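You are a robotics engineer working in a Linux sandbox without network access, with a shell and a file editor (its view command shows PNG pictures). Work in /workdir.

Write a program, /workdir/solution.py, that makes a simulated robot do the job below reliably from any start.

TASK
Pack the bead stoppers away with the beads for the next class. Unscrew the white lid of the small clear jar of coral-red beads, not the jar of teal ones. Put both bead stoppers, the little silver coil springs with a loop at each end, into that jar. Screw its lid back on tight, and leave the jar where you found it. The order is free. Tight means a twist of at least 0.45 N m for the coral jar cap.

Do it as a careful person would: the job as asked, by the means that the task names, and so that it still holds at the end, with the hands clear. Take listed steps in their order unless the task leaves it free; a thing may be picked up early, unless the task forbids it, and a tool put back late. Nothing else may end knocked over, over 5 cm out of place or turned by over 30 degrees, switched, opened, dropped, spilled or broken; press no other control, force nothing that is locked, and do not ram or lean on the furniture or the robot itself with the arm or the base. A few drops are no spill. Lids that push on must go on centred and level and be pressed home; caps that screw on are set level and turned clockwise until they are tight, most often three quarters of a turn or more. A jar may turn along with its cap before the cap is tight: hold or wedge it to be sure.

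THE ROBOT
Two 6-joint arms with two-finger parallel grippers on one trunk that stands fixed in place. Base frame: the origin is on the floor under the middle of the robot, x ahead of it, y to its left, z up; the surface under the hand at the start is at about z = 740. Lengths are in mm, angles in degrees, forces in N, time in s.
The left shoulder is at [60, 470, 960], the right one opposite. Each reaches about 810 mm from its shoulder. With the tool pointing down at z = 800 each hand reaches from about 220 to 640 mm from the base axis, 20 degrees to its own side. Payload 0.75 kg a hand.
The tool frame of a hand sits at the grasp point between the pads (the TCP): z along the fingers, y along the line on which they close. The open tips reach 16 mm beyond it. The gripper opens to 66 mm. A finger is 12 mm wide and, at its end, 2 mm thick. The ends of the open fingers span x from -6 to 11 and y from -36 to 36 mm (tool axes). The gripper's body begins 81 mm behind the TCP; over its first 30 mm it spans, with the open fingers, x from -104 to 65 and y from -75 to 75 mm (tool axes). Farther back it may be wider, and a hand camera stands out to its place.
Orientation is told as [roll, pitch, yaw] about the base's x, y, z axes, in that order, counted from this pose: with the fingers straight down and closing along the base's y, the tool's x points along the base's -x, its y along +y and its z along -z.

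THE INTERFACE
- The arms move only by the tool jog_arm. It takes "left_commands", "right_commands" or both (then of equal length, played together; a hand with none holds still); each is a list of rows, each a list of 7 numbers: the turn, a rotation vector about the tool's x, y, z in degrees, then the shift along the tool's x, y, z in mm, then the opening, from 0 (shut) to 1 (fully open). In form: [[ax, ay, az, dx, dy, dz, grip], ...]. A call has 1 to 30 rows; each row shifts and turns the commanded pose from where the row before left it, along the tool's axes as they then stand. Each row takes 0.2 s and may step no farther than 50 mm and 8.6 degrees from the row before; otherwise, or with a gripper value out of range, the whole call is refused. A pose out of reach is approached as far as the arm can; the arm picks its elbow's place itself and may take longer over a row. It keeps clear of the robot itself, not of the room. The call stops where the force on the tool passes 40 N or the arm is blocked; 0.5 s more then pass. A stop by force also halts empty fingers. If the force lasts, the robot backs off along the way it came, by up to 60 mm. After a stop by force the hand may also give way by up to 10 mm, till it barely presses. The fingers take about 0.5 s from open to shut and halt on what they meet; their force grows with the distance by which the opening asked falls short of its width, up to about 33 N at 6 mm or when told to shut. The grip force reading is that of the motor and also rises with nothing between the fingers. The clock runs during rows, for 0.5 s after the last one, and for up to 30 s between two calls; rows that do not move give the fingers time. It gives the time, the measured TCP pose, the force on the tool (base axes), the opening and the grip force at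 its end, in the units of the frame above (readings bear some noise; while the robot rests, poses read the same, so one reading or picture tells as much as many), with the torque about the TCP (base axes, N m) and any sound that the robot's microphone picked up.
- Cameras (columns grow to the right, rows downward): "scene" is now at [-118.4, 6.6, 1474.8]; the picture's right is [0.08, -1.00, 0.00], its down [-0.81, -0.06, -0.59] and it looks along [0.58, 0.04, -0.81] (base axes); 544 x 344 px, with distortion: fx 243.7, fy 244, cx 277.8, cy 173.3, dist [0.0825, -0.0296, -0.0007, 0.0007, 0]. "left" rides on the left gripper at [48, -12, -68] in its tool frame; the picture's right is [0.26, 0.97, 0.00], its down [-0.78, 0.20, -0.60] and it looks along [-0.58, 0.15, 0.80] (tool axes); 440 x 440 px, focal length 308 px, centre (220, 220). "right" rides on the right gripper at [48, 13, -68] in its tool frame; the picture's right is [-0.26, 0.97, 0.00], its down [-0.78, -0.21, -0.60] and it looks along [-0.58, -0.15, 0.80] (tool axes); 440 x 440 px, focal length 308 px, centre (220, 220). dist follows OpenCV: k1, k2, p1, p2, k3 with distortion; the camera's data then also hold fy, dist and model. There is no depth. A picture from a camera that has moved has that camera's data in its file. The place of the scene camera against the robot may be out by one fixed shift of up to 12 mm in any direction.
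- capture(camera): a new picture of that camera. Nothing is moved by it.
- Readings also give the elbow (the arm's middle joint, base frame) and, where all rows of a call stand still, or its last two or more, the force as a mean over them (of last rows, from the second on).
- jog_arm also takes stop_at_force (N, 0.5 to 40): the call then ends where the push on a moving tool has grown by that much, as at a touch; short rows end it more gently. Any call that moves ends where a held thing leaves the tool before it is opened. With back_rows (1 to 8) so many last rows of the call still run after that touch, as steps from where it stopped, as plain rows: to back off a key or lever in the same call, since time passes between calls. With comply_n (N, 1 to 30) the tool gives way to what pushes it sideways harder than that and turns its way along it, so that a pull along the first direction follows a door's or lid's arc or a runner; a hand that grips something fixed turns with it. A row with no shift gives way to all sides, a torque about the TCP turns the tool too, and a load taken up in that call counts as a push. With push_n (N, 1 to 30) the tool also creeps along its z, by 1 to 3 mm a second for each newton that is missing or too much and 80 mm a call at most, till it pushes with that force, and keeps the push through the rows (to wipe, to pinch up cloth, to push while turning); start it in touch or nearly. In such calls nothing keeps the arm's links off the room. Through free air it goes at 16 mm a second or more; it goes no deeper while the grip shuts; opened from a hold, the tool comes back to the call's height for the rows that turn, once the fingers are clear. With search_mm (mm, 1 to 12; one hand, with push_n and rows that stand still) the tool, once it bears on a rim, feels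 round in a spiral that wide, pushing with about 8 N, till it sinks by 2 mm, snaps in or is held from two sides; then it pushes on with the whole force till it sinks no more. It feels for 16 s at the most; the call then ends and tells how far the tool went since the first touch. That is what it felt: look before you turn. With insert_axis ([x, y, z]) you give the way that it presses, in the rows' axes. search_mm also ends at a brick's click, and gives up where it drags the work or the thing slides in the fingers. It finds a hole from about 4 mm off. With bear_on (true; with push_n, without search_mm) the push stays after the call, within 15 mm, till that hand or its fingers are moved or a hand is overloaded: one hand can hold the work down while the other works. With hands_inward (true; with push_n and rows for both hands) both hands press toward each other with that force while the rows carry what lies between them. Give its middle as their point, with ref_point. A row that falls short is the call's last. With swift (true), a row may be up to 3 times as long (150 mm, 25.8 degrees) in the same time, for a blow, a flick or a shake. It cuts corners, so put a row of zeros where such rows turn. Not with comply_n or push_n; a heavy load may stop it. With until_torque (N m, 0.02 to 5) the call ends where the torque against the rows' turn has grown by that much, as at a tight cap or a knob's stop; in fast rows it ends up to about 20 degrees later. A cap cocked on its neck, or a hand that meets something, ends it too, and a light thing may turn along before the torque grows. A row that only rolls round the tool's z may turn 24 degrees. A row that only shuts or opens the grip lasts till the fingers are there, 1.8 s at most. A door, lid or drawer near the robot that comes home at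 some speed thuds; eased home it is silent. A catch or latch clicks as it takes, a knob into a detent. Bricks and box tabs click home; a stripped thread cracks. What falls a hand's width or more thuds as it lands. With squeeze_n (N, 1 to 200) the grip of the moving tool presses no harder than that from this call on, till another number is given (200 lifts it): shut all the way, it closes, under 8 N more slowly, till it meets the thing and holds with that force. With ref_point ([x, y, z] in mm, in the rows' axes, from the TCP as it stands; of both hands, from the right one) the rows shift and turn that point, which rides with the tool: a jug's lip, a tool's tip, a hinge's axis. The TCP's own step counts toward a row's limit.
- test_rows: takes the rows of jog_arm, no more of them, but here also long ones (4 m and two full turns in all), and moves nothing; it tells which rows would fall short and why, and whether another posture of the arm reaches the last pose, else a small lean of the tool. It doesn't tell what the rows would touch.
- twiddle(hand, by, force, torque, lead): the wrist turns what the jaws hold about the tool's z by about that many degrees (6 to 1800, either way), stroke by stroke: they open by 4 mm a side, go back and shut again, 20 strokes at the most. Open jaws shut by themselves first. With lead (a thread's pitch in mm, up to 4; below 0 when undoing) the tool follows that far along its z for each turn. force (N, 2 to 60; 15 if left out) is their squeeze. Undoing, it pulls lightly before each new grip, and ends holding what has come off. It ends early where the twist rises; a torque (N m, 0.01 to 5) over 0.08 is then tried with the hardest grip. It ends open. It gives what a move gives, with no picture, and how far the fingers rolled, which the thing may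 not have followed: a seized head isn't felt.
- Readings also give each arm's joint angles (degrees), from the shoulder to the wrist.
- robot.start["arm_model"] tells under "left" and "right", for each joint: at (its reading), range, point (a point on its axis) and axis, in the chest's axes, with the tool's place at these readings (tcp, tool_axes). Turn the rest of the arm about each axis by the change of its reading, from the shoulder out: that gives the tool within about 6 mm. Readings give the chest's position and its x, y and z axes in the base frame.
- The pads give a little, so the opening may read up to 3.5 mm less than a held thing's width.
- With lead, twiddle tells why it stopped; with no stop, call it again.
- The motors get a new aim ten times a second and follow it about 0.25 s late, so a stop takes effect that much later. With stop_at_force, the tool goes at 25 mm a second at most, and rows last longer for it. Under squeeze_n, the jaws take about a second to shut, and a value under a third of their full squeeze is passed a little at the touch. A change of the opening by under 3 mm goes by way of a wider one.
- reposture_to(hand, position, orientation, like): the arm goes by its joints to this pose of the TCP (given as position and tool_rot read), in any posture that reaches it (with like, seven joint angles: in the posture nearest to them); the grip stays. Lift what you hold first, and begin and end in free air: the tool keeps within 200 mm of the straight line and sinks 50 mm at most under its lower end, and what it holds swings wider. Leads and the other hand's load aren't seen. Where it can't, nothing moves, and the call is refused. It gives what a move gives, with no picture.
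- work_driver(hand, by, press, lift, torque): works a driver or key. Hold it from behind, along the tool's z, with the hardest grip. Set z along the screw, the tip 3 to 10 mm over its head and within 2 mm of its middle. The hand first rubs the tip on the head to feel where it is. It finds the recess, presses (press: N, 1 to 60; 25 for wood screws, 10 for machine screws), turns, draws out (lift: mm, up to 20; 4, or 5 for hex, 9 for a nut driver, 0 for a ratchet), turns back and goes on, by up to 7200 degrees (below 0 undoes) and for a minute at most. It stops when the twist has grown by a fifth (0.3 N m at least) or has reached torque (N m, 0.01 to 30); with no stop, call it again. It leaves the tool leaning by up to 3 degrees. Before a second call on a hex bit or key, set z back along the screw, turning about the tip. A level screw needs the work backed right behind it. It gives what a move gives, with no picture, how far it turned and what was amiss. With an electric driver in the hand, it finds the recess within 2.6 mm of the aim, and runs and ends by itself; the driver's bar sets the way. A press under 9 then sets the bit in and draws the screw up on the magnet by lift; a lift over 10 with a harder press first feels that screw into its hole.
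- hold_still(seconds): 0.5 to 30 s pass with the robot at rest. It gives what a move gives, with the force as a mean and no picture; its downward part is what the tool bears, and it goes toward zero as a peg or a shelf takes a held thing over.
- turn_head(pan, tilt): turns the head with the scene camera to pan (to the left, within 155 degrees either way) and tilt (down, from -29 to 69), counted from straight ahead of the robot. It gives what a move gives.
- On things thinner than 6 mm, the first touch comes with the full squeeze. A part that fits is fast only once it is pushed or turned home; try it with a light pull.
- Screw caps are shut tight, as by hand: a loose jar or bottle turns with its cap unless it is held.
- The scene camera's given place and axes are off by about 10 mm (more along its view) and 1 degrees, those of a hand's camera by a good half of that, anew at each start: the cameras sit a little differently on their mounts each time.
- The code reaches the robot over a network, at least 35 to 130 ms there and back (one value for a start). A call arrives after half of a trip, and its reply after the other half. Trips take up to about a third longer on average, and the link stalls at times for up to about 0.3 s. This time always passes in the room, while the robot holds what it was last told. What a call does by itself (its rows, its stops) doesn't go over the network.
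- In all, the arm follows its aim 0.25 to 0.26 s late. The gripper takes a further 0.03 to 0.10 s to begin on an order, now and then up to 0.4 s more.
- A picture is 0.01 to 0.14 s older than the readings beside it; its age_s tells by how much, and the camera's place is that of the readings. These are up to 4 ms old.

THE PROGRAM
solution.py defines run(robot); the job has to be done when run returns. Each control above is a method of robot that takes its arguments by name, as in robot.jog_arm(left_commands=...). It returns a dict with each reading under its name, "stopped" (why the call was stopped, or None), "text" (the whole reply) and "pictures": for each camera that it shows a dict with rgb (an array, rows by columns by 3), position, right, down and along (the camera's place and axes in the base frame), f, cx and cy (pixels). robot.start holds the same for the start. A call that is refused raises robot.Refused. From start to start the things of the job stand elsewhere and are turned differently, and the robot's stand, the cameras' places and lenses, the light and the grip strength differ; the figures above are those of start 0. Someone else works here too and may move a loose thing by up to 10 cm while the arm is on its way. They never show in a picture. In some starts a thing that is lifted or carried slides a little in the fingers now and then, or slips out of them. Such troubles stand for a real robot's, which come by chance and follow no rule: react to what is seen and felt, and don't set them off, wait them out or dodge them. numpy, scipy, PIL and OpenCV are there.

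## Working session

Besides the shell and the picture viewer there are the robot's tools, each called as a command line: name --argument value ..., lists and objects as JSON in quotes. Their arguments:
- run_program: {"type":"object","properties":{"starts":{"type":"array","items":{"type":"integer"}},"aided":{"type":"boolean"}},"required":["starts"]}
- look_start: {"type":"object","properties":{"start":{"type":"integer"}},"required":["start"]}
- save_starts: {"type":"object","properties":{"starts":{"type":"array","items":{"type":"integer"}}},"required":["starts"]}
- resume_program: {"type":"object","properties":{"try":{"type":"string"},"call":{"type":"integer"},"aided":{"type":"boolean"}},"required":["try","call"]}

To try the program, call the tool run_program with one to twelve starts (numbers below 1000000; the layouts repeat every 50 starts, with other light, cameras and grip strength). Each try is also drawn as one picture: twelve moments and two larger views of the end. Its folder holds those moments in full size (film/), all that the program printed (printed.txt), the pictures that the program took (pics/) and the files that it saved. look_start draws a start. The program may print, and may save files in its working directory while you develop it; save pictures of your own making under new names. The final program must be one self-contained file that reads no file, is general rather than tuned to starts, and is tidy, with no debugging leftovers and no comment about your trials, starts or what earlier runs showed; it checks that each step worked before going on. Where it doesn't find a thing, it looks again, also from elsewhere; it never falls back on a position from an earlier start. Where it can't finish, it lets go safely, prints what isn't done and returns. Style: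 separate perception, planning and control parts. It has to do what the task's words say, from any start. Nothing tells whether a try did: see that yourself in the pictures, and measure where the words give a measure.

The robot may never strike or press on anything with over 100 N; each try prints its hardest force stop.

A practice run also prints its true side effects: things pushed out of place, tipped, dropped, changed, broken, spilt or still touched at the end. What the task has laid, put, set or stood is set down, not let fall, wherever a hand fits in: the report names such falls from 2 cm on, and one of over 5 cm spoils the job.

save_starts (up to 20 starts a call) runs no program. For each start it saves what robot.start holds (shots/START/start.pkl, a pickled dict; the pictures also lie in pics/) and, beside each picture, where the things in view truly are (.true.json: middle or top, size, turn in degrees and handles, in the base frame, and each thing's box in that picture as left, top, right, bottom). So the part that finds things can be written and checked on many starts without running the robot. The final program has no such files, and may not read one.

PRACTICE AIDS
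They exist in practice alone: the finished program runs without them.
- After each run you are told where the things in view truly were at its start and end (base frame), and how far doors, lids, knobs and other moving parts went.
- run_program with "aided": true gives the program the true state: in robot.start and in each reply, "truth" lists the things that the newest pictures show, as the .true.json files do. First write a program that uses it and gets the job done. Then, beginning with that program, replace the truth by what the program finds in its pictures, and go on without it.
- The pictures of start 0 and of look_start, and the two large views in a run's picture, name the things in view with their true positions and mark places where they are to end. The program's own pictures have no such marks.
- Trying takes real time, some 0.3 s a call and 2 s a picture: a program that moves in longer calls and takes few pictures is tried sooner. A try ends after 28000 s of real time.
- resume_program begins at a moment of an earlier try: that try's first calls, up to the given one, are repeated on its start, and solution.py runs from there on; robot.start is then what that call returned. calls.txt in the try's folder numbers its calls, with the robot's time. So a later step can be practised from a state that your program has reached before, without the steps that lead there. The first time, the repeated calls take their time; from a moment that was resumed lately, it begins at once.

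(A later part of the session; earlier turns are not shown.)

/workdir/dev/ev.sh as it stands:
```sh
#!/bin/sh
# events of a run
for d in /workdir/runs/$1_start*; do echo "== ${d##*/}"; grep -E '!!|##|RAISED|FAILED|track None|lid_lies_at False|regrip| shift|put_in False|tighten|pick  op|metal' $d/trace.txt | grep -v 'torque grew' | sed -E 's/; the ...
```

run_program --starts '[109,110,111,112,113,114,115,116,117,118,119,120]' --aided true

```text
start 109: the program ran to its end; ended at 269 s after 166 calls; force stops 0; side effects: none; picture: runs/033_start109/film.png
truly, at the start (base frame, mm): coral bead jar middle [400.0, -150.0, 836.0], turned -90.0 degrees; spring bead stopper middle [373.0, 159.0, 745.0], turned -7.0 degrees; spring bead stopper middle [455.0, 160.0, 745.0], turned -15.0 degrees; coral jar cap middle [400.0, -150.0, 869.0], turned -90.0 degrees; acrylic block middle [400.0, -150.0, 770.0], turned -90.0 degrees; silver band ring middle [550.0, 50.0, 742.0], turned -90.0 degrees; silver signet ring middle [550.0, 10.0, 744.0], turned -90.0 degrees; repair dish middle [590.0, 160.0, 752.0], turned -90.0 degrees; round resin pendant middle [580.0, -110.0, 742.0], turned -90.0 degrees; oval resin pendant middle [580.0, -170.0, 742.0], turned -90.0 degrees; bead dish middle [565.0, 310.0, 757.0], turned -90.0 degrees; silver bangle middle [620.0, 30.0, 743.0], turned -90.0 degrees; tool drawer middle [454.0, 92.0, 637.0], slid to 0.0 (shut 0.0, open 340.0)
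truly, at the end (base frame, mm): coral bead jar middle [403.0, -148.0, 836.0], turned -86.0 degrees; spring bead stopper middle [401.0, -153.0, 834.0], turned -62.0 degrees; spring bead stopper middle [408.0, -146.0, 840.0], turned -47.0 degrees; coral jar cap middle [403.0, -148.0, 869.0], turned -19.0 degrees; acrylic block middle [400.0, -150.0, 770.0], turned -90.0 degrees; oval resin pendant middle [580.0, -170.0, 742.0], turned -90.0 degrees; round resin pendant middle [580.0, -110.0, 742.0], turned -90.0 degrees; tool drawer middle [454.0, 92.0, 637.0], slid to 0.0 (shut 0.0, open 340.0); silver bangle middle [620.0, 30.0, 743.0], turned -90.0 degrees; repair dish middle [590.0, 160.0, 752.0], turned -90.0 degrees; hand mirror middle [635.0, -315.0, 746.0], turned 0.0 degrees; bead dish middle [565.0, 310.0, 757.0], turned -90.0 degrees; packing drawer middle [454.0, -437.0, 637.0], slid to 0.0 (shut 0.0, open 340.0)
truly, parts that move: tool drawer slides from 0 (shut) to 340 (open) mm: 0 at the start, 0 to 0 on the way, 0 at the end; packing drawer slides from 0 (shut) to 340 (open) mm: 0 at the start, 0 to 0 on the way, 0 at the end; turntable key slides from 0 (shut) to 2 (open) mm: -0 at the start, -0 to -0 on the way, -0 at the end; 10 dollar key slides from 0 (shut) to 2 (open) mm: -0 at the start, -0 to -0 on the way, -0 at the end; bead scale tare button slides from 0 (shut) to 2 (open) mm: -0 at the start, -0 to -0 on the way, -0 at the end; 25 dollar key slides from 0 (shut) to 2 (open) mm: -0 at the start, -0 to -0 on the way, -0 at the end; lamp timer key slides from 0 (shut) to 2 (open) mm: -0 at the start, -0 to -0 on the way, -0 at the end; lamp tray slides from 0 (shut) to 100 (open) mm: 0 at the start, 0 to 0 on the way, 0 at the end
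Both stoppers are in the jar and its lid is tight.

start 110: the program ran to its end; ended at 293 s after 183 calls; force stops 0; side effects: none; picture: runs/033_start110/film.png
truly, at the start (base frame, mm): coral bead jar middle [400.0, -150.0, 836.0], turned -90.0 degrees; spring bead stopper middle [428.0, 42.0, 745.0], turned 76.0 degrees; spring bead stopper middle [468.0, 32.0, 745.0], turned 105.0 degrees; coral jar cap middle [400.0, -150.0, 869.0], turned -90.0 degrees; acrylic block middle [400.0, -150.0, 770.0], turned -90.0 degrees; oval resin pendant middle [580.0, -170.0, 742.0], turned -90.0 degrees; silver band ring middle [550.0, 50.0, 742.0], turned -90.0 degrees; silver signet ring middle [550.0, 10.0, 744.0], turned -90.0 degrees; round resin pendant middle [580.0, -110.0, 742.0], turned -90.0 degrees; repair dish middle [590.0, 160.0, 752.0], turned -90.0 degrees
truly, at the end (base frame, mm): coral bead jar middle [398.0, -152.0, 836.0], turned -87.0 degrees; spring bead stopper middle [400.0, -156.0, 836.0], turned 105.0 degrees; spring bead stopper middle [397.0, -143.0, 841.0], turned 149.0 degrees; coral jar cap middle [398.0, -152.0, 869.0], turned -18.0 degrees; acrylic block middle [400.0, -150.0, 770.0], turned -90.0 degrees; oval resin pendant middle [580.0, -170.0, 742.0], turned -90.0 degrees; round resin pendant middle [580.0, -110.0, 742.0], turned -90.0 degrees; tool drawer middle [454.0, 92.0, 637.0], slid to 0.0 (shut 0.0, open 340.0); silver bangle middle [620.0, 30.0, 743.0], turned -90.0 degrees; repair dish middle [590.0, 160.0, 752.0], turned -90.0 degrees; hand mirror middle [635.0, -315.0, 746.0], turned 0.0 degrees; packing drawer middle [454.0, -437.0, 637.0], slid to 0.0 (shut 0.0, open 340.0);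 bead dish middle [565.0, 310.0, 757.0], turned -90.0 degrees
truly, parts that move: packing drawer slides from 0 (shut) to 340 (open) mm: 0 at the start, 0 to 0 on the way, 0 at the end; tool drawer slides from 0 (shut) to 340 (open) mm: 0 at the start, 0 to 0 on the way, 0 at the end; bead scale tare button slides from 0 (shut) to 2 (open) mm: -0 at the start, -0 to -0 on the way, -0 at the end; lamp timer key slides from 0 (shut) to 2 (open) mm: -0 at the start, -0 to -0 on the way, -0 at the end; lamp tray slides from 0 (shut) to 100 (open) mm: 0 at the start, 0 to 0 on the way, 0 at the end; cleaner start key slides from 0 (shut) to 2 (open) mm: -0 at the start, -0 to -0 on the way, -0 at the end; turntable key slides from 0 (shut) to 2 (open) mm: -0 at the start, -0 to -0 on the way, -0 at the end; turntable plate turns from 0 (shut) to 360 (open) degrees: -0 at the start, -0 to -0 on the way, -0 at the end
Both stoppers are in the jar and its lid is tight.

start 111: the program ran to its end; ended at 328 s after 202 calls; force stops 0; side effects: none; picture: runs/033_start111/film.png
truly, at the start (base frame, mm): coral bead jar middle [400.0, -150.0, 836.0], turned -90.0 degrees; spring bead stopper middle [275.0, 61.0, 745.0], turned -76.0 degrees; spring bead stopper middle [439.0, 105.0, 745.0], turned -30.0 degrees; coral jar cap middle [400.0, -150.0, 869.0], turned -90.0 degrees; acrylic block middle [400.0, -150.0, 770.0], turned -90.0 degrees; oval resin pendant middle [580.0, -170.0, 742.0], turned -90.0 degrees; round resin pendant middle [580.0, -110.0, 742.0], turned -90.0 degrees; silver signet ring middle [550.0, 10.0, 744.0], turned -90.0 degrees; silver band ring middle [550.0, 50.0, 742.0], turned -90.0 degrees
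truly, at the end (base frame, mm): coral bead jar middle [401.0, -150.0, 836.0], turned -89.0 degrees; spring bead stopper middle [396.0, -152.0, 834.0], turned 134.0 degrees; spring bead stopper middle [401.0, -140.0, 836.0], turned 101.0 degrees; coral jar cap middle [401.0, -150.0, 869.0], turned -25.0 degrees; acrylic block middle [400.0, -150.0, 770.0], turned -90.0 degrees; oval resin pendant middle [580.0, -170.0, 742.0], turned -90.0 degrees; round resin pendant middle [580.0, -110.0, 742.0], turned -90.0 degrees; tool drawer middle [454.0, 92.0, 637.0], slid to 0.0 (shut 0.0, open 340.0); silver bangle middle [620.0, 30.0, 743.0], turned -90.0 degrees; repair dish middle [590.0, 160.0, 752.0], turned -90.0 degrees; hand mirror middle [635.0, -315.0, 746.0], turned 0.0 degrees; packing drawer middle [454.0, -437.0, 637.0], slid to 0.0 (shut 0.0, open 340.0); bead dish middle [565.0, 310.0, 757.0], turned -90.0 degrees
truly, parts that move: packing drawer slides from 0 (shut) to 340 (open) mm: 0 at the start, 0 to 0 on the way, 0 at the end; turntable key slides from 0 (shut) to 2 (open) mm: -0 at the start, -0 to -0 on the way, -0 at the end; tool drawer slides from 0 (shut) to 340 (open) mm: 0 at the start, 0 to 0 on the way, 0 at the end; bead scale tare button slides from 0 (shut) to 2 (open) mm: -0 at the start, -0 to -0 on the way, -0 at the end; lamp timer key slides from 0 (shut) to 2 (open) mm: -0 at the start, -0 to -0 on the way, -0 at the end; lamp tray slides from 0 (shut) to 100 (open) mm: 0 at the start, 0 to 0 on the way, 0 at the end; cleaner start key slides from 0 (shut) to 2 (open) mm: -0 at the start, -0 to -0 on the way, -0 at the end
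Both stoppers are in the jar and its lid is tight.

start 112: the program ran to its end; ended at 295 s after 188 calls; force stops 0; side effects: none; picture: runs/033_start112/film.png
truly, at the start (base frame, mm): coral bead jar middle [400.0, -150.0, 836.0], turned -90.0 degrees; spring bead stopper middle [308.0, 176.0, 745.0], turned 69.0 degrees; spring bead stopper middle [414.0, 117.0, 745.0], turned 151.0 degrees; coral jar cap middle [400.0, -150.0, 869.0], turned -90.0 degrees; acrylic block middle [400.0, -150.0, 770.0], turned -90.0 degrees; oval resin pendant middle [580.0, -170.0, 742.0], turned -90.0 degrees; round resin pendant middle [580.0, -110.0, 742.0], turned -90.0 degrees; silver band ring middle [550.0, 50.0, 742.0], turned -90.0 degrees; silver signet ring middle [550.0, 10.0, 744.0], turned -90.0 degrees; repair dish middle [590.0, 160.0, 752.0], turned -90.0 degrees
truly, at the end (base frame, mm): coral bead jar middle [398.0, -150.0, 836.0], turned -86.0 degrees; spring bead stopper middle [390.0, -156.0, 835.0], turned 134.0 degrees; spring bead stopper middle [401.0, -152.0, 835.0], turned 132.0 degrees; coral jar cap middle [398.0, -150.0, 869.0], turned -20.0 degrees; acrylic block middle [400.0, -150.0, 770.0], turned -90.0 degrees; round resin pendant middle [580.0, -110.0, 742.0], turned -90.0 degrees; oval resin pendant middle [580.0, -170.0, 742.0], turned -90.0 degrees; tool drawer middle [454.0, 92.0, 637.0], slid to 0.0 (shut 0.0, open 340.0); silver bangle middle [620.0, 30.0, 743.0], turned -90.0 degrees; repair dish middle [590.0, 160.0, 752.0], turned -90.0 degrees; hand mirror middle [635.0, -315.0, 746.0], turned 0.0 degrees; bead dish middle [565.0, 310.0, 757.0], turned -90.0 degrees; packing drawer middle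 [454.0, -437.0, 637.0], slid to 0.0 (shut 0.0, open 340.0)
truly, parts that move: packing drawer slides from 0 (shut) to 340 (open) mm: 0 at the start, 0 to 0 on the way, 0 at the end; 10 dollar key slides from 0 (shut) to 2 (open) mm: -0 at the start, -0 to -0 on the way, -0 at the end; tool drawer slides from 0 (shut) to 340 (open) mm: 0 at the start, 0 to 0 on the way, 0 at the end; cleaner start key slides from 0 (shut) to 2 (open) mm: -0 at the start, -0 to -0 on the way, -0 at the end; bead scale tare button slides from 0 (shut) to 2 (open) mm: -0 at the start, -0 to -0 on the way, -0 at the end; lamp timer key slides from 0 (shut) to 2 (open) mm: -0 at the start, -0 to -0 on the way, -0 at the end; 25 dollar key slides from 0 (shut) to 2 (open) mm: -0 at the start, -0 to -0 on the way, -0 at the end; lamp tray slides from 0 (shut) to 100 (open) mm: 0 at the start, 0 to 0 on the way, 0 at the end
Both stoppers are in the jar and its lid is tight.

start 113: the program ran to its end; ended at 289 s after 174 calls; force stops 0; side effects: none; picture: runs/033_start113/film.png
truly, at the start (base frame, mm): coral bead jar middle [350.0, -100.0, 836.0], turned -90.0 degrees; spring bead stopper middle [301.0, 216.0, 745.0], turned -14.0 degrees; spring bead stopper middle [390.0, 143.0, 745.0], turned 115.0 degrees; coral jar cap middle [350.0, -100.0, 869.0], turned -90.0 degrees; acrylic block middle [350.0, -100.0, 770.0], turned -90.0 degrees; silver band ring middle [500.0, 100.0, 742.0], turned -90.0 degrees; silver signet ring middle [500.0, 60.0, 744.0], turned -90.0 degrees; repair dish middle [540.0, 210.0, 752.0], turned -90.0 degrees; oval resin pendant middle [530.0, -120.0, 742.0], turned -90.0 degrees; round resin pendant middle [530.0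, -60.0, 742.0], turned -90.0 degrees; silver bangle middle [570.0, 80.0, 743.0], turned -90.0 degrees; bead dish middle [515.0, 360.0, 757.0], turned -90.0 degrees; cleaner start key middle [664.0, 144.0, 783.0], slid to -0.0 (shut 0.0, open 2.0); teal jar cap middle [600.0, 400.0, 809.0], turned -90.0 degrees
truly, at the end (base frame, mm): coral bead jar middle [352.0, -99.0, 836.0], turned -90.0 degrees; spring bead stopper middle [349.0, -102.0, 834.0], turned -72.0 degrees; spring bead stopper middle [360.0, -97.0, 838.0], turned 113.0 degrees; coral jar cap middle [352.0, -99.0, 869.0], turned -19.0 degrees; acrylic block middle [350.0, -100.0, 770.0], turned -90.0 degrees; round resin pendant middle [530.0, -60.0, 742.0], turned -90.0 degrees; oval resin pendant middle [530.0, -120.0, 742.0], turned -90.0 degrees; silver bangle middle [570.0, 80.0, 743.0], turned -90.0 degrees; repair dish middle [540.0, 210.0, 752.0], turned -90.0 degrees; hand mirror middle [585.0, -265.0, 746.0], turned 0.0 degrees; bead dish middle [515.0, 360.0, 757.0], turned -90.0 degrees
truly, parts that move: cleaner start key slides from 0 (shut) to 2 (open) mm: -0 at the start, -0 to -0 on the way, -0 at the end; turntable key slides from 0 (shut) to 2 (open) mm: -0 at the start, -0 to -0 on the way, -0 at the end; 25 dollar key slides from 0 (shut) to 2 (open) mm: -0 at the start, -0 to -0 on the way, -0 at the end; bead scale tare button slides from 0 (shut) to 2 (open) mm: -0 at the start, -0 to -0 on the way, -0 at the end; 10 dollar key slides from 0 (shut) to 2 (open) mm: -0 at the start, -0 to -0 on the way, -0 at the end; lamp timer key slides from 0 (shut) to 2 (open) mm: -0 at the start, -0 to -0 on the way, -0 at the end; 50 dollar key slides from 0 (shut) to 2 (open) mm: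 -0 at the start, -0 to -0 on the way, -0 at the end; lamp tray slides from 0 (shut) to 100 (open) mm: 0 at the start, 0 to 0 on the way, 0 at the end
Both stoppers are in the jar and its lid is tight.

start 114: the program ran to its end; ended at 381 s after 238 calls; force stops 0; side effects: none; picture: runs/033_start114/film.png
truly, at the start (base frame, mm): coral bead jar middle [450.0, -200.0, 836.0], turned -90.0 degrees; spring bead stopper middle [529.0, 54.0, 745.0], turned 67.0 degrees; coral jar cap middle [450.0, -200.0, 869.0], turned -90.0 degrees; acrylic block middle [450.0, -200.0, 770.0], turned -90.0 degrees; oval resin pendant middle [630.0, -220.0, 742.0], turned -90.0 degrees; round resin pendant middle [630.0, -160.0, 742.0], turned -90.0 degrees
truly, at the end (base frame, mm): coral bead jar middle [452.0, -200.0, 836.0], turned -86.0 degrees; spring bead stopper middle [451.0, -205.0, 834.0], turned -56.0 degrees; spring bead stopper middle [460.0, -189.0, 836.0], turned 145.0 degrees; coral jar cap middle [452.0, -200.0, 869.0], turned -19.0 degrees; acrylic block middle [450.0, -200.0, 770.0], turned -90.0 degrees; silver signet ring middle [600.0, -40.0, 744.0], turned -90.0 degrees; oval resin pendant middle [630.0, -220.0, 742.0], turned -90.0 degrees; round resin pendant middle [630.0, -160.0, 742.0], turned -90.0 degrees; silver band ring middle [600.0, 0.0, 742.0], turned -90.0 degrees; tool drawer middle [504.0, 42.0, 637.0], slid to 0.0 (shut 0.0, open 340.0); silver bangle middle [670.0, -20.0, 743.0], turned -90.0 degrees; repair dish middle [640.0, 110.0, 752.0], turned -90.0 degrees; hand mirror middle [685.0, -365.0, 746.0], turned 0.0 degrees; cleaner start key middle [764.0, 44.0, 783.0], slid to -0.0 (shut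 0.0, open 2.0); lamp timer key middle [860.0, -210.0, 826.0], slid to -0.0 (shut 0.0, open 2.0); packing drawer middle [504.0, -487.0, 637.0], slid to 0.0 (shut 0.0, open 340.0)
truly, parts that move: packing drawer slides from 0 (shut) to 340 (open) mm: 0 at the start, 0 to 0 on the way, 0 at the end; tool drawer slides from 0 (shut) to 340 (open) mm: 0 at the start, 0 to 0 on the way, 0 at the end; cleaner start key slides from 0 (shut) to 2 (open) mm: -0 at the start, -0 to -0 on the way, -0 at the end; lamp timer key slides from 0 (shut) to 2 (open) mm: -0 at the start, -0 to -0 on the way, -0 at the end; lamp tray slides from 0 (shut) to 100 (open) mm: 0 at the start, 0 to 0 on the way, 0 at the end; bead scale tare button slides from 0 (shut) to 2 (open) mm: -0 at the start, -0 to -0 on the way, -0 at the end; turntable key slides from 0 (shut) to 2 (open) mm: -0 at the start, -0 to -0 on the way, -0 at the end; turntable plate turns from 0 (shut) to 360 (open) degrees: -0 at the start, -0 to -0 on the way, -0 at the end
Both stoppers are in the jar and its lid is tight.

start 115: the program ran to its end; ended at 331 s after 207 calls; force stops 0; side effects: none; picture: runs/033_start115/film.png
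truly, at the start (base frame, mm): coral bead jar middle [400.0, -100.0, 836.0], turned -90.0 degrees; spring bead stopper middle [351.0, 234.0, 745.0], turned -6.0 degrees; spring bead stopper middle [421.0, 141.0, 745.0], turned 39.0 degrees; coral jar cap middle [400.0, -100.0, 869.0], turned -90.0 degrees; acrylic block middle [400.0, -100.0, 770.0], turned -90.0 degrees; silver band ring middle [550.0, 100.0, 742.0], turned -90.0 degrees; silver signet ring middle [550.0, 60.0, 744.0], turned -90.0 degrees
truly, at the end (base frame, mm): coral bead jar middle [397.0, -101.0, 836.0], turned -83.0 degrees; spring bead stopper middle [402.0, -100.0, 836.0], turned 121.0 degrees; spring bead stopper middle [384.0, -98.0, 839.0], turned 166.0 degrees; coral jar cap middle [397.0, -101.0, 869.0], turned -11.0 degrees; acrylic block middle [400.0, -100.0, 770.0], turned -90.0 degrees; oval resin pendant middle [580.0, -120.0, 742.0], turned -90.0 degrees; round resin pendant middle [580.0, -60.0, 742.0], turned -90.0 degrees; tool drawer middle [454.0, 142.0, 637.0], slid to 0.0 (shut 0.0, open 340.0); silver bangle middle [620.0, 80.0, 743.0], turned -90.0 degrees; repair dish middle [590.0, 210.0, 752.0], turned -90.0 degrees; hand mirror middle [635.0, -265.0, 746.0], turned 0.0 degrees; bead dish middle [565.0, 360.0, 757.0], turned -90.0 degrees; packing drawer middle [454.0, -387.0, 637.0], slid to 0.0 (shut 0.0, open 340.0)
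truly, parts that move: turntable key slides from 0 (shut) to 2 (open) mm: -0 at the start, -0 to -0 on the way, -0 at the end; tool drawer slides from 0 (shut) to 340 (open) mm: 0 at the start, 0 to 0 on the way, 0 at the end; bead scale tare button slides from 0 (shut) to 2 (open) mm: -0 at the start, -0 to -0 on the way, -0 at the end; packing drawer slides from 0 (shut) to 340 (open) mm: 0 at the start, 0 to 0 on the way, 0 at the end; 10 dollar key slides from 0 (shut) to 2 (open) mm: -0 at the start, -0 to -0 on the way, -0 at the end; lamp timer key slides from 0 (shut) to 2 (open) mm: -0 at the start, -0 to -0 on the way, -0 at the end; lamp tray slides from 0 (shut) to 100 (open) mm: 0 at the start, 0 to 0 on the way, 0 at the end; cleaner start key slides from 0 (shut) to 2 (open) mm: -0 at the start, -0 to -0 on the way, -0 at the end
Both stoppers are in the jar and its lid is tight.

start 116: the program ran to its end; ended at 340 s after 222 calls; force stops 0; side effects: none; picture: runs/033_start116/film.png
truly, at the start (base frame, mm): coral bead jar middle [450.0, -200.0, 836.0], turned -90.0 degrees; spring bead stopper middle [453.0, 12.0, 745.0], turned -72.0 degrees; spring bead stopper middle [504.0, 85.0, 745.0], turned -5.0 degrees; coral jar cap middle [450.0, -200.0, 869.0], turned -90.0 degrees; acrylic block middle [450.0, -200.0, 770.0], turned -90.0 degrees; silver band ring middle [600.0, 0.0, 742.0], turned -90.0 degrees
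truly, at the end (base frame, mm): coral bead jar middle [452.0, -199.0, 836.0], turned -89.0 degrees; spring bead stopper middle [458.0, -194.0, 839.0], turned -39.0 degrees; spring bead stopper middle [450.0, -205.0, 838.0], turned -75.0 degrees; coral jar cap middle [452.0, -199.0, 869.0], turned -21.0 degrees; acrylic block middle [450.0, -200.0, 770.0], turned -90.0 degrees; silver signet ring middle [600.0, -40.0, 744.0], turned -90.0 degrees; oval resin pendant middle [630.0, -220.0, 742.0], turned -90.0 degrees; round resin pendant middle [630.0, -160.0, 742.0], turned -90.0 degrees; silver band ring middle [600.0, 0.0, 742.0], turned -90.0 degrees; tool drawer middle [504.0, 42.0, 637.0], slid to 0.0 (shut 0.0, open 340.0); silver bangle middle [670.0, -20.0, 743.0], turned -90.0 degrees; repair dish middle [640.0, 110.0, 752.0], turned -90.0 degrees; hand mirror middle [685.0, -365.0, 746.0], turned 0.0 degrees; cleaner start key middle [764.0, 44.0, 783.0], slid to -0.0 (shut 0.0, open 2.0); lamp timer key middle [860.0, -210.0, 826.0], slid to -0.0 (shut 0.0, open 2.0); packing drawer middle [504.0, -487.0, 637.0], slid to 0.0 (shut 0.0, open 340.0)
truly, parts that move: tool drawer slides from 0 (shut) to 340 (open) mm: 0 at the start, 0 to 0 on the way, 0 at the end; packing drawer slides from 0 (shut) to 340 (open) mm: 0 at the start, 0 to 0 on the way, 0 at the end; lamp timer key slides from 0 (shut) to 2 (open) mm: -0 at the start, -0 to -0 on the way, -0 at the end; cleaner start key slides from 0 (shut) to 2 (open) mm: -0 at the start, -0 to -0 on the way, -0 at the end; lamp tray slides from 0 (shut) to 100 (open) mm: 0 at the start, 0 to 0 on the way, 0 at the end; turntable key slides from 0 (shut) to 2 (open) mm: -0 at the start, -0 to -0 on the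 way, -0 at the end; bead scale tare button slides from 0 (shut) to 2 (open) mm: -0 at the start, -0 to -0 on the way, -0 at the end
Both stoppers are in the jar and its lid is tight.

start 117: the program ran to its end; ended at 287 s after 182 calls; force stops 0; side effects: none; picture: runs/033_start117/film.png
truly, at the start (base frame, mm): coral bead jar middle [400.0, -150.0, 836.0], turned -90.0 degrees; spring bead stopper middle [445.0, 188.0, 745.0], turned -15.0 degrees; spring bead stopper middle [464.0, 147.0, 745.0], turned -179.0 degrees; coral jar cap middle [400.0, -150.0, 869.0], turned -90.0 degrees; acrylic block middle [400.0, -150.0, 770.0], turned -90.0 degrees; oval resin pendant middle [580.0, -170.0, 742.0], turned -90.0 degrees; round resin pendant middle [580.0, -110.0, 742.0], turned -90.0 degrees; silver signet ring middle [550.0, 10.0, 744.0], turned -90.0 degrees; silver band ring middle [550.0, 50.0, 742.0], turned -90.0 degrees; repair dish middle [590.0, 160.0, 752.0], turned -90.0 degrees
truly, at the end (base frame, mm): coral bead jar middle [400.0, -150.0, 836.0], turned -89.0 degrees; spring bead stopper middle [384.0, -152.0, 835.0], turned -80.0 degrees; spring bead stopper middle [399.0, -154.0, 834.0], turned 110.0 degrees; coral jar cap middle [400.0, -150.0, 869.0], turned -25.0 degrees; acrylic block middle [400.0, -150.0, 770.0], turned -90.0 degrees; oval resin pendant middle [580.0, -170.0, 742.0], turned -90.0 degrees; round resin pendant middle [580.0, -110.0, 742.0], turned -90.0 degrees; tool drawer middle [454.0, 92.0, 637.0], slid to 0.0 (shut 0.0, open 340.0); silver bangle middle [620.0, 30.0, 743.0], turned -90.0 degrees; repair dish middle [590.0, 160.0, 752.0], turned -90.0 degrees; hand mirror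 middle [635.0, -315.0, 746.0], turned 0.0 degrees; packing drawer middle [454.0, -437.0, 637.0], slid to 0.0 (shut 0.0, open 340.0); bead dish middle [565.0, 310.0, 757.0], turned -90.0 degrees
truly, parts that move: packing drawer slides from 0 (shut) to 340 (open) mm: 0 at the start, 0 to 0 on the way, 0 at the end; turntable key slides from 0 (shut) to 2 (open) mm: -0 at the start, -0 to -0 on the way, -0 at the end; tool drawer slides from 0 (shut) to 340 (open) mm: 0 at the start, 0 to 0 on the way, 0 at the end; bead scale tare button slides from 0 (shut) to 2 (open) mm: -0 at the start, -0 to -0 on the way, -0 at the end; lamp timer key slides from 0 (shut) to 2 (open) mm: -0 at the start, -0 to -0 on the way, -0 at the end; lamp tray slides from 0 (shut) to 100 (open) mm: 0 at the start, 0 to 0 on the way, 0 at the end; cleaner start key slides from 0 (shut) to 2 (open) mm: -0 at the start, -0 to -0 on the way, -0 at the end; turntable plate turns from 0 (shut) to 360 (open) degrees: -0 at the start, -0 to -0 on the way, -0 at the end
Both stoppers are in the jar and its lid is tight.

start 118: the program ran to its end; ended at 289 s after 182 calls; force stops 0; side effects: none; picture: runs/033_start118/film.png
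truly, at the start (base frame, mm): coral bead jar middle [450.0, -100.0, 836.0], turned -90.0 degrees; spring bead stopper middle [432.0, 74.0, 745.0], turned -162.0 degrees; spring bead stopper middle [499.0, 181.0, 745.0], turned -104.0 degrees; coral jar cap middle [450.0, -100.0, 869.0], turned -90.0 degrees; acrylic block middle [450.0, -100.0, 770.0], turned -90.0 degrees
truly, at the end (base frame, mm): coral bead jar middle [449.0, -97.0, 836.0], turned -83.0 degrees; spring bead stopper middle [458.0, -91.0, 836.0], turned 106.0 degrees; spring bead stopper middle [444.0, -94.0, 831.0], turned 126.0 degrees; coral jar cap middle [449.0, -97.0, 869.0], turned -25.0 degrees; acrylic block middle [450.0, -100.0, 770.0], turned -90.0 degrees; oval resin pendant middle [630.0, -120.0, 742.0], turned -90.0 degrees; round resin pendant middle [630.0, -60.0, 742.0], turned -90.0 degrees; tool drawer middle [504.0, 142.0, 637.0], slid to 0.0 (shut 0.0, open 340.0); silver bangle middle [670.0, 80.0, 743.0], turned -90.0 degrees; repair dish middle [640.0, 210.0, 752.0], turned -90.0 degrees; hand mirror middle [685.0, -265.0, 746.0], turned 0.0 degrees; packing drawer middle [504.0, -387.0, 637.0], slid to 0.0 (shut 0.0, open 340.0)
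truly, parts that move: bead scale tare button slides from 0 (shut) to 2 (open) mm: -0 at the start, -0 to -0 on the way, -0 at the end; tool drawer slides from 0 (shut) to 340 (open) mm: 0 at the start, 0 to 0 on the way, 0 at the end; cleaner start key slides from 0 (shut) to 2 (open) mm: -0 at the start, -0 to -0 on the way, -0 at the end; packing drawer slides from 0 (shut) to 340 (open) mm: 0 at the start, 0 to 0 on the way, 0 at the end; lamp timer key slides from 0 (shut) to 2 (open) mm: -0 at the start, -0 to -0 on the way, -0 at the end; lamp tray slides from 0 (shut) to 100 (open) mm: 0 at the start, 0 to 0 on the way, 0 at the end; turntable key slides from 0 (shut) to 2 (open) mm: -0 at the start, -0 to -0 on the way, -0 at the end; turntable plate turns from 0 (shut) to 360 (open) degrees: -0 at the start, -0 to -0 on the way, -0 at the end
Both stoppers are in the jar and its lid is tight.

start 119: the program ran to its end; ended at 306 s after 183 calls; force stops 0; side effects: none; picture: runs/033_start119/film.png
truly, at the start (base frame, mm): coral bead jar middle [350.0, -150.0, 836.0], turned -90.0 degrees; spring bead stopper middle [248.0, 125.0, 745.0], turned 0.0 degrees; spring bead stopper middle [438.0, 37.0, 745.0], turned -74.0 degrees; coral jar cap middle [350.0, -150.0, 869.0], turned -90.0 degrees; acrylic block middle [350.0, -150.0, 770.0], turned -90.0 degrees; oval resin pendant middle [530.0, -170.0, 742.0], turned -90.0 degrees; silver band ring middle [500.0, 50.0, 742.0], turned -90.0 degrees; silver signet ring middle [500.0, 10.0, 744.0], turned -90.0 degrees; round resin pendant middle [530.0, -110.0, 742.0], turned -90.0 degrees; repair dish middle [540.0, 160.0, 752.0], turned -90.0 degrees; silver bangle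 middle [570.0, 30.0, 743.0], turned -90.0 degrees; hand mirror middle [585.0, -315.0, 746.0], turned 0.0 degrees
truly, at the end (base frame, mm): coral bead jar middle [350.0, -150.0, 836.0], turned -92.0 degrees; spring bead stopper middle [355.0, -145.0, 834.0], turned -71.0 degrees; spring bead stopper middle [347.0, -154.0, 834.0], turned -67.0 degrees; coral jar cap middle [350.0, -150.0, 869.0], turned -24.0 degrees; acrylic block middle [350.0, -150.0, 770.0], turned -90.0 degrees; oval resin pendant middle [530.0, -170.0, 742.0], turned -90.0 degrees; round resin pendant middle [530.0, -110.0, 742.0], turned -90.0 degrees; silver bangle middle [570.0, 30.0, 743.0], turned -90.0 degrees; repair dish middle [540.0, 160.0, 752.0], turned -90.0 degrees; hand mirror middle [585.0, -315.0, 746.0], turned 0.0 degrees; cleaner start key middle [664.0, 94.0, 783.0], slid to -0.0 (shut 0.0, open 2.0); bead dish middle [515.0, 310.0, 757.0], turned -90.0 degrees
truly, parts that move: turntable key slides from 0 (shut) to 2 (open) mm: -0 at the start, -0 to -0 on the way, -0 at the end; bead scale tare button slides from 0 (shut) to 2 (open) mm: -0 at the start, -0 to -0 on the way, -0 at the end; lamp timer key slides from 0 (shut) to 2 (open) mm: -0 at the start, -0 to -0 on the way, -0 at the end; lamp tray slides from 0 (shut) to 100 (open) mm: 0 at the start, 0 to 0 on the way, 0 at the end; cleaner start key slides from 0 (shut) to 2 (open) mm: -0 at the start, -0 to -0 on the way, -0 at the end; turntable plate turns from 0 (shut) to 360 (open) degrees: -0 at the start, -0 to -0 on the way, -0 at the end; cleaner lid turns from 0 (shut) to 100 (open) degrees: -0 at the start, -0 to -0 on the way, -0 at the end; 10 dollar key slides from 0 (shut) to 2 (open) mm: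 -0 at the start, -0 to -0 on the way, -0 at the end
Both stoppers are in the jar and its lid is tight.

start 120: the program ran to its end; ended at 252 s after 150 calls; force stops 0; side effects: none; picture: runs/033_start120/film.png
truly, at the start (base frame, mm): coral bead jar middle [400.0, -200.0, 836.0], turned -90.0 degrees; spring bead stopper middle [272.0, 18.0, 745.0], turned 107.0 degrees; spring bead stopper middle [430.0, -4.0, 745.0], turned -28.0 degrees; coral jar cap middle [400.0, -200.0, 869.0], turned -90.0 degrees; acrylic block middle [400.0, -200.0, 770.0], turned -90.0 degrees; bead scale tare button middle [549.0, -615.0, 759.0], slid to -0.0 (shut 0.0, open 2.0); silver band ring middle [550.0, 0.0, 742.0], turned -90.0 degrees; silver signet ring middle [550.0, -40.0, 744.0], turned -90.0 degrees; oval resin pendant middle [580.0, -220.0, 742.0], turned -90.0 degrees; bead scale middle [635.0, -560.0, 749.0], turned -90.0 degrees; hand mirror middle [635.0, -365.0, 746.0], turned 0.0 degrees; repair dish middle [590.0, 110.0, 752.0], turned -90.0 degrees
truly, at the end (base frame, mm): coral bead jar middle [398.0, -203.0, 836.0], turned -90.0 degrees; spring bead stopper middle [410.0, -199.0, 838.0], turned 106.0 degrees; spring bead stopper middle [398.0, -209.0, 838.0], turned -68.0 degrees; coral jar cap middle [398.0, -203.0, 869.0], turned -22.0 degrees; acrylic block middle [400.0, -200.0, 770.0], turned -90.0 degrees; oval resin pendant middle [580.0, -220.0, 742.0], turned -90.0 degrees; round resin pendant middle [580.0, -160.0, 742.0], turned -90.0 degrees; tool drawer middle [454.0, 42.0, 637.0], slid to 0.0 (shut 0.0, open 340.0); silver bangle middle [620.0, -20.0, 743.0], turned -90.0 degrees; repair dish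 middle [590.0, 110.0, 752.0], turned -90.0 degrees; hand mirror middle [635.0, -365.0, 746.0], turned 0.0 degrees; cleaner start key middle [714.0, 44.0, 783.0], slid to -0.0 (shut 0.0, open 2.0); packing drawer middle [454.0, -487.0, 637.0], slid to 0.0 (shut 0.0, open 340.0); bead dish middle [565.0, 260.0, 757.0], turned -90.0 degrees
truly, parts that move: bead scale tare button slides from 0 (shut) to 2 (open) mm: -0 at the start, -0 to -0 on the way, -0 at the end; tool drawer slides from 0 (shut) to 340 (open) mm: 0 at the start, 0 to 0 on the way, 0 at the end; cleaner start key slides from 0 (shut) to 2 (open) mm: -0 at the start, -0 to -0 on the way, -0 at the end; packing drawer slides from 0 (shut) to 340 (open) mm: 0 at the start, 0 to 0 on the way, 0 at the end; lamp timer key slides from 0 (shut) to 2 (open) mm: -0 at the start, -0 to -0 on the way, -0 at the end; lamp tray slides from 0 (shut) to 100 (open) mm: 0 at the start, 0 to 0 on the way, 0 at the end; 10 dollar key slides from 0 (shut) to 2 (open) mm: -0 at the start, -0 to -0 on the way, -0 at the end; 25 dollar key slides from 0 (shut) to 2 (open) mm: -0 at the start, -0 to -0 on the way, -0 at the end
Both stoppers are in the jar and its lid is tight.
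```

```bash
cd /workdir; cp -r src src_v7; dev/ev.sh 033 170 | grep -v -E 'opening 5[0-9.]+ -> 5'
```

```text
== 033_start109
255 tighten 0.63 v36  
metal 5 195 393
== 033_start110
280 tighten 0.61 v37  
metal 20 144 290
== 033_start111
   r settle<0.9 n6 miss[1.4 0.9 1.7] q[26.1 85.8] FAILED
315 tighten 0.62 v39  
metal 27 162 355
== 033_start112
   track None None v26
169 pick  v26  ead jar[397, -150, 836]y-87t0 jar cap[516, -365, 909]y-156t1 stopper[304, 92, 745]y69t0
282 tighten 0.61 v40  
metal 100 287 543
== 033_start113
275 tighten 0.64 v37  
metal 51 292 415
== 033_start114
54 shift  v6  
   track None None v23
164 pick  v23  ead jar[438, -187, 836]y-85t0 jar cap[530, -421, 910]y-154t1
334 tighten 0.61 v43  
374 shift  v47  
metal 162 342 411
== 033_start115
   !! left 199.4 stopped in row 7 (left hand): the held thing left the tool F[0.9, -0.1, 6.6] T[0.15, 0.28, 0.01] q[ 40.9   9.2 109.8  -2.6  56.9  29.9]
   ## left opening 14.2 -> 0.0 at 199.4 pos [355.2, 224.8, 901.8]
201 pick  v27  ead jar[399, -101, 836]y-83t0 jar cap[539, -304, 911]y-150t0 stopper[280, 244, 744]y71t133
   r settle<0.9 n6 miss[-1.  -1.4 -1.9] q[32.8 75.4] FAILED
318 tighten 0.63 v42  
metal 52 208 373
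== 033_start116
43 shift  v6  
300 tighten 0.63 v41  
333 shift  v45  
metal 83 186 343
== 033_start117
   ## left opening 14.2 -> 7.8 at 200.4 pos [388.9, -151.3, 942.4]
274 tighten 0.67 v41  
metal 24 162 335
== 033_start118
275 tighten 0.68 v37  
metal 57 177 412
== 033_start119
   track None None v30
180 pick  v30  ead jar[349, -150, 836]y-91t0 jar cap[487, -516, 907]y177t1 stopper[262, 59, 745]y6t0
292 tighten 0.62 v44  
metal 63 315 506
== 033_start120
239 tighten 0.61 v35  
metal 132 210 274
```

```bash
cd /workdir; ls; cat build.sh; wc -l src/*.py; diff -rq src src_v7
```

```text
__pycache__
build.sh
dev
lay.py
pics
runs
shots
solution.py
src
src_v1
src_v2
src_v3
src_v4
src_v5
src_v6
src_v7
start0
#!/bin/sh
cd /workdir; cat src/10_head.py src/20_perception.py src/25_stoppers.py src/30_planning.py src/40_control.py "$@" > solution.py; python3 -m py_compile solution.py && wc -l solution.py
  189 src/10_head.py
  351 src/20_perception.py
  115 src/25_stoppers.py
  171 src/30_planning.py
  260 src/40_control.py
  710 src/50_task.py
 1796 total
```

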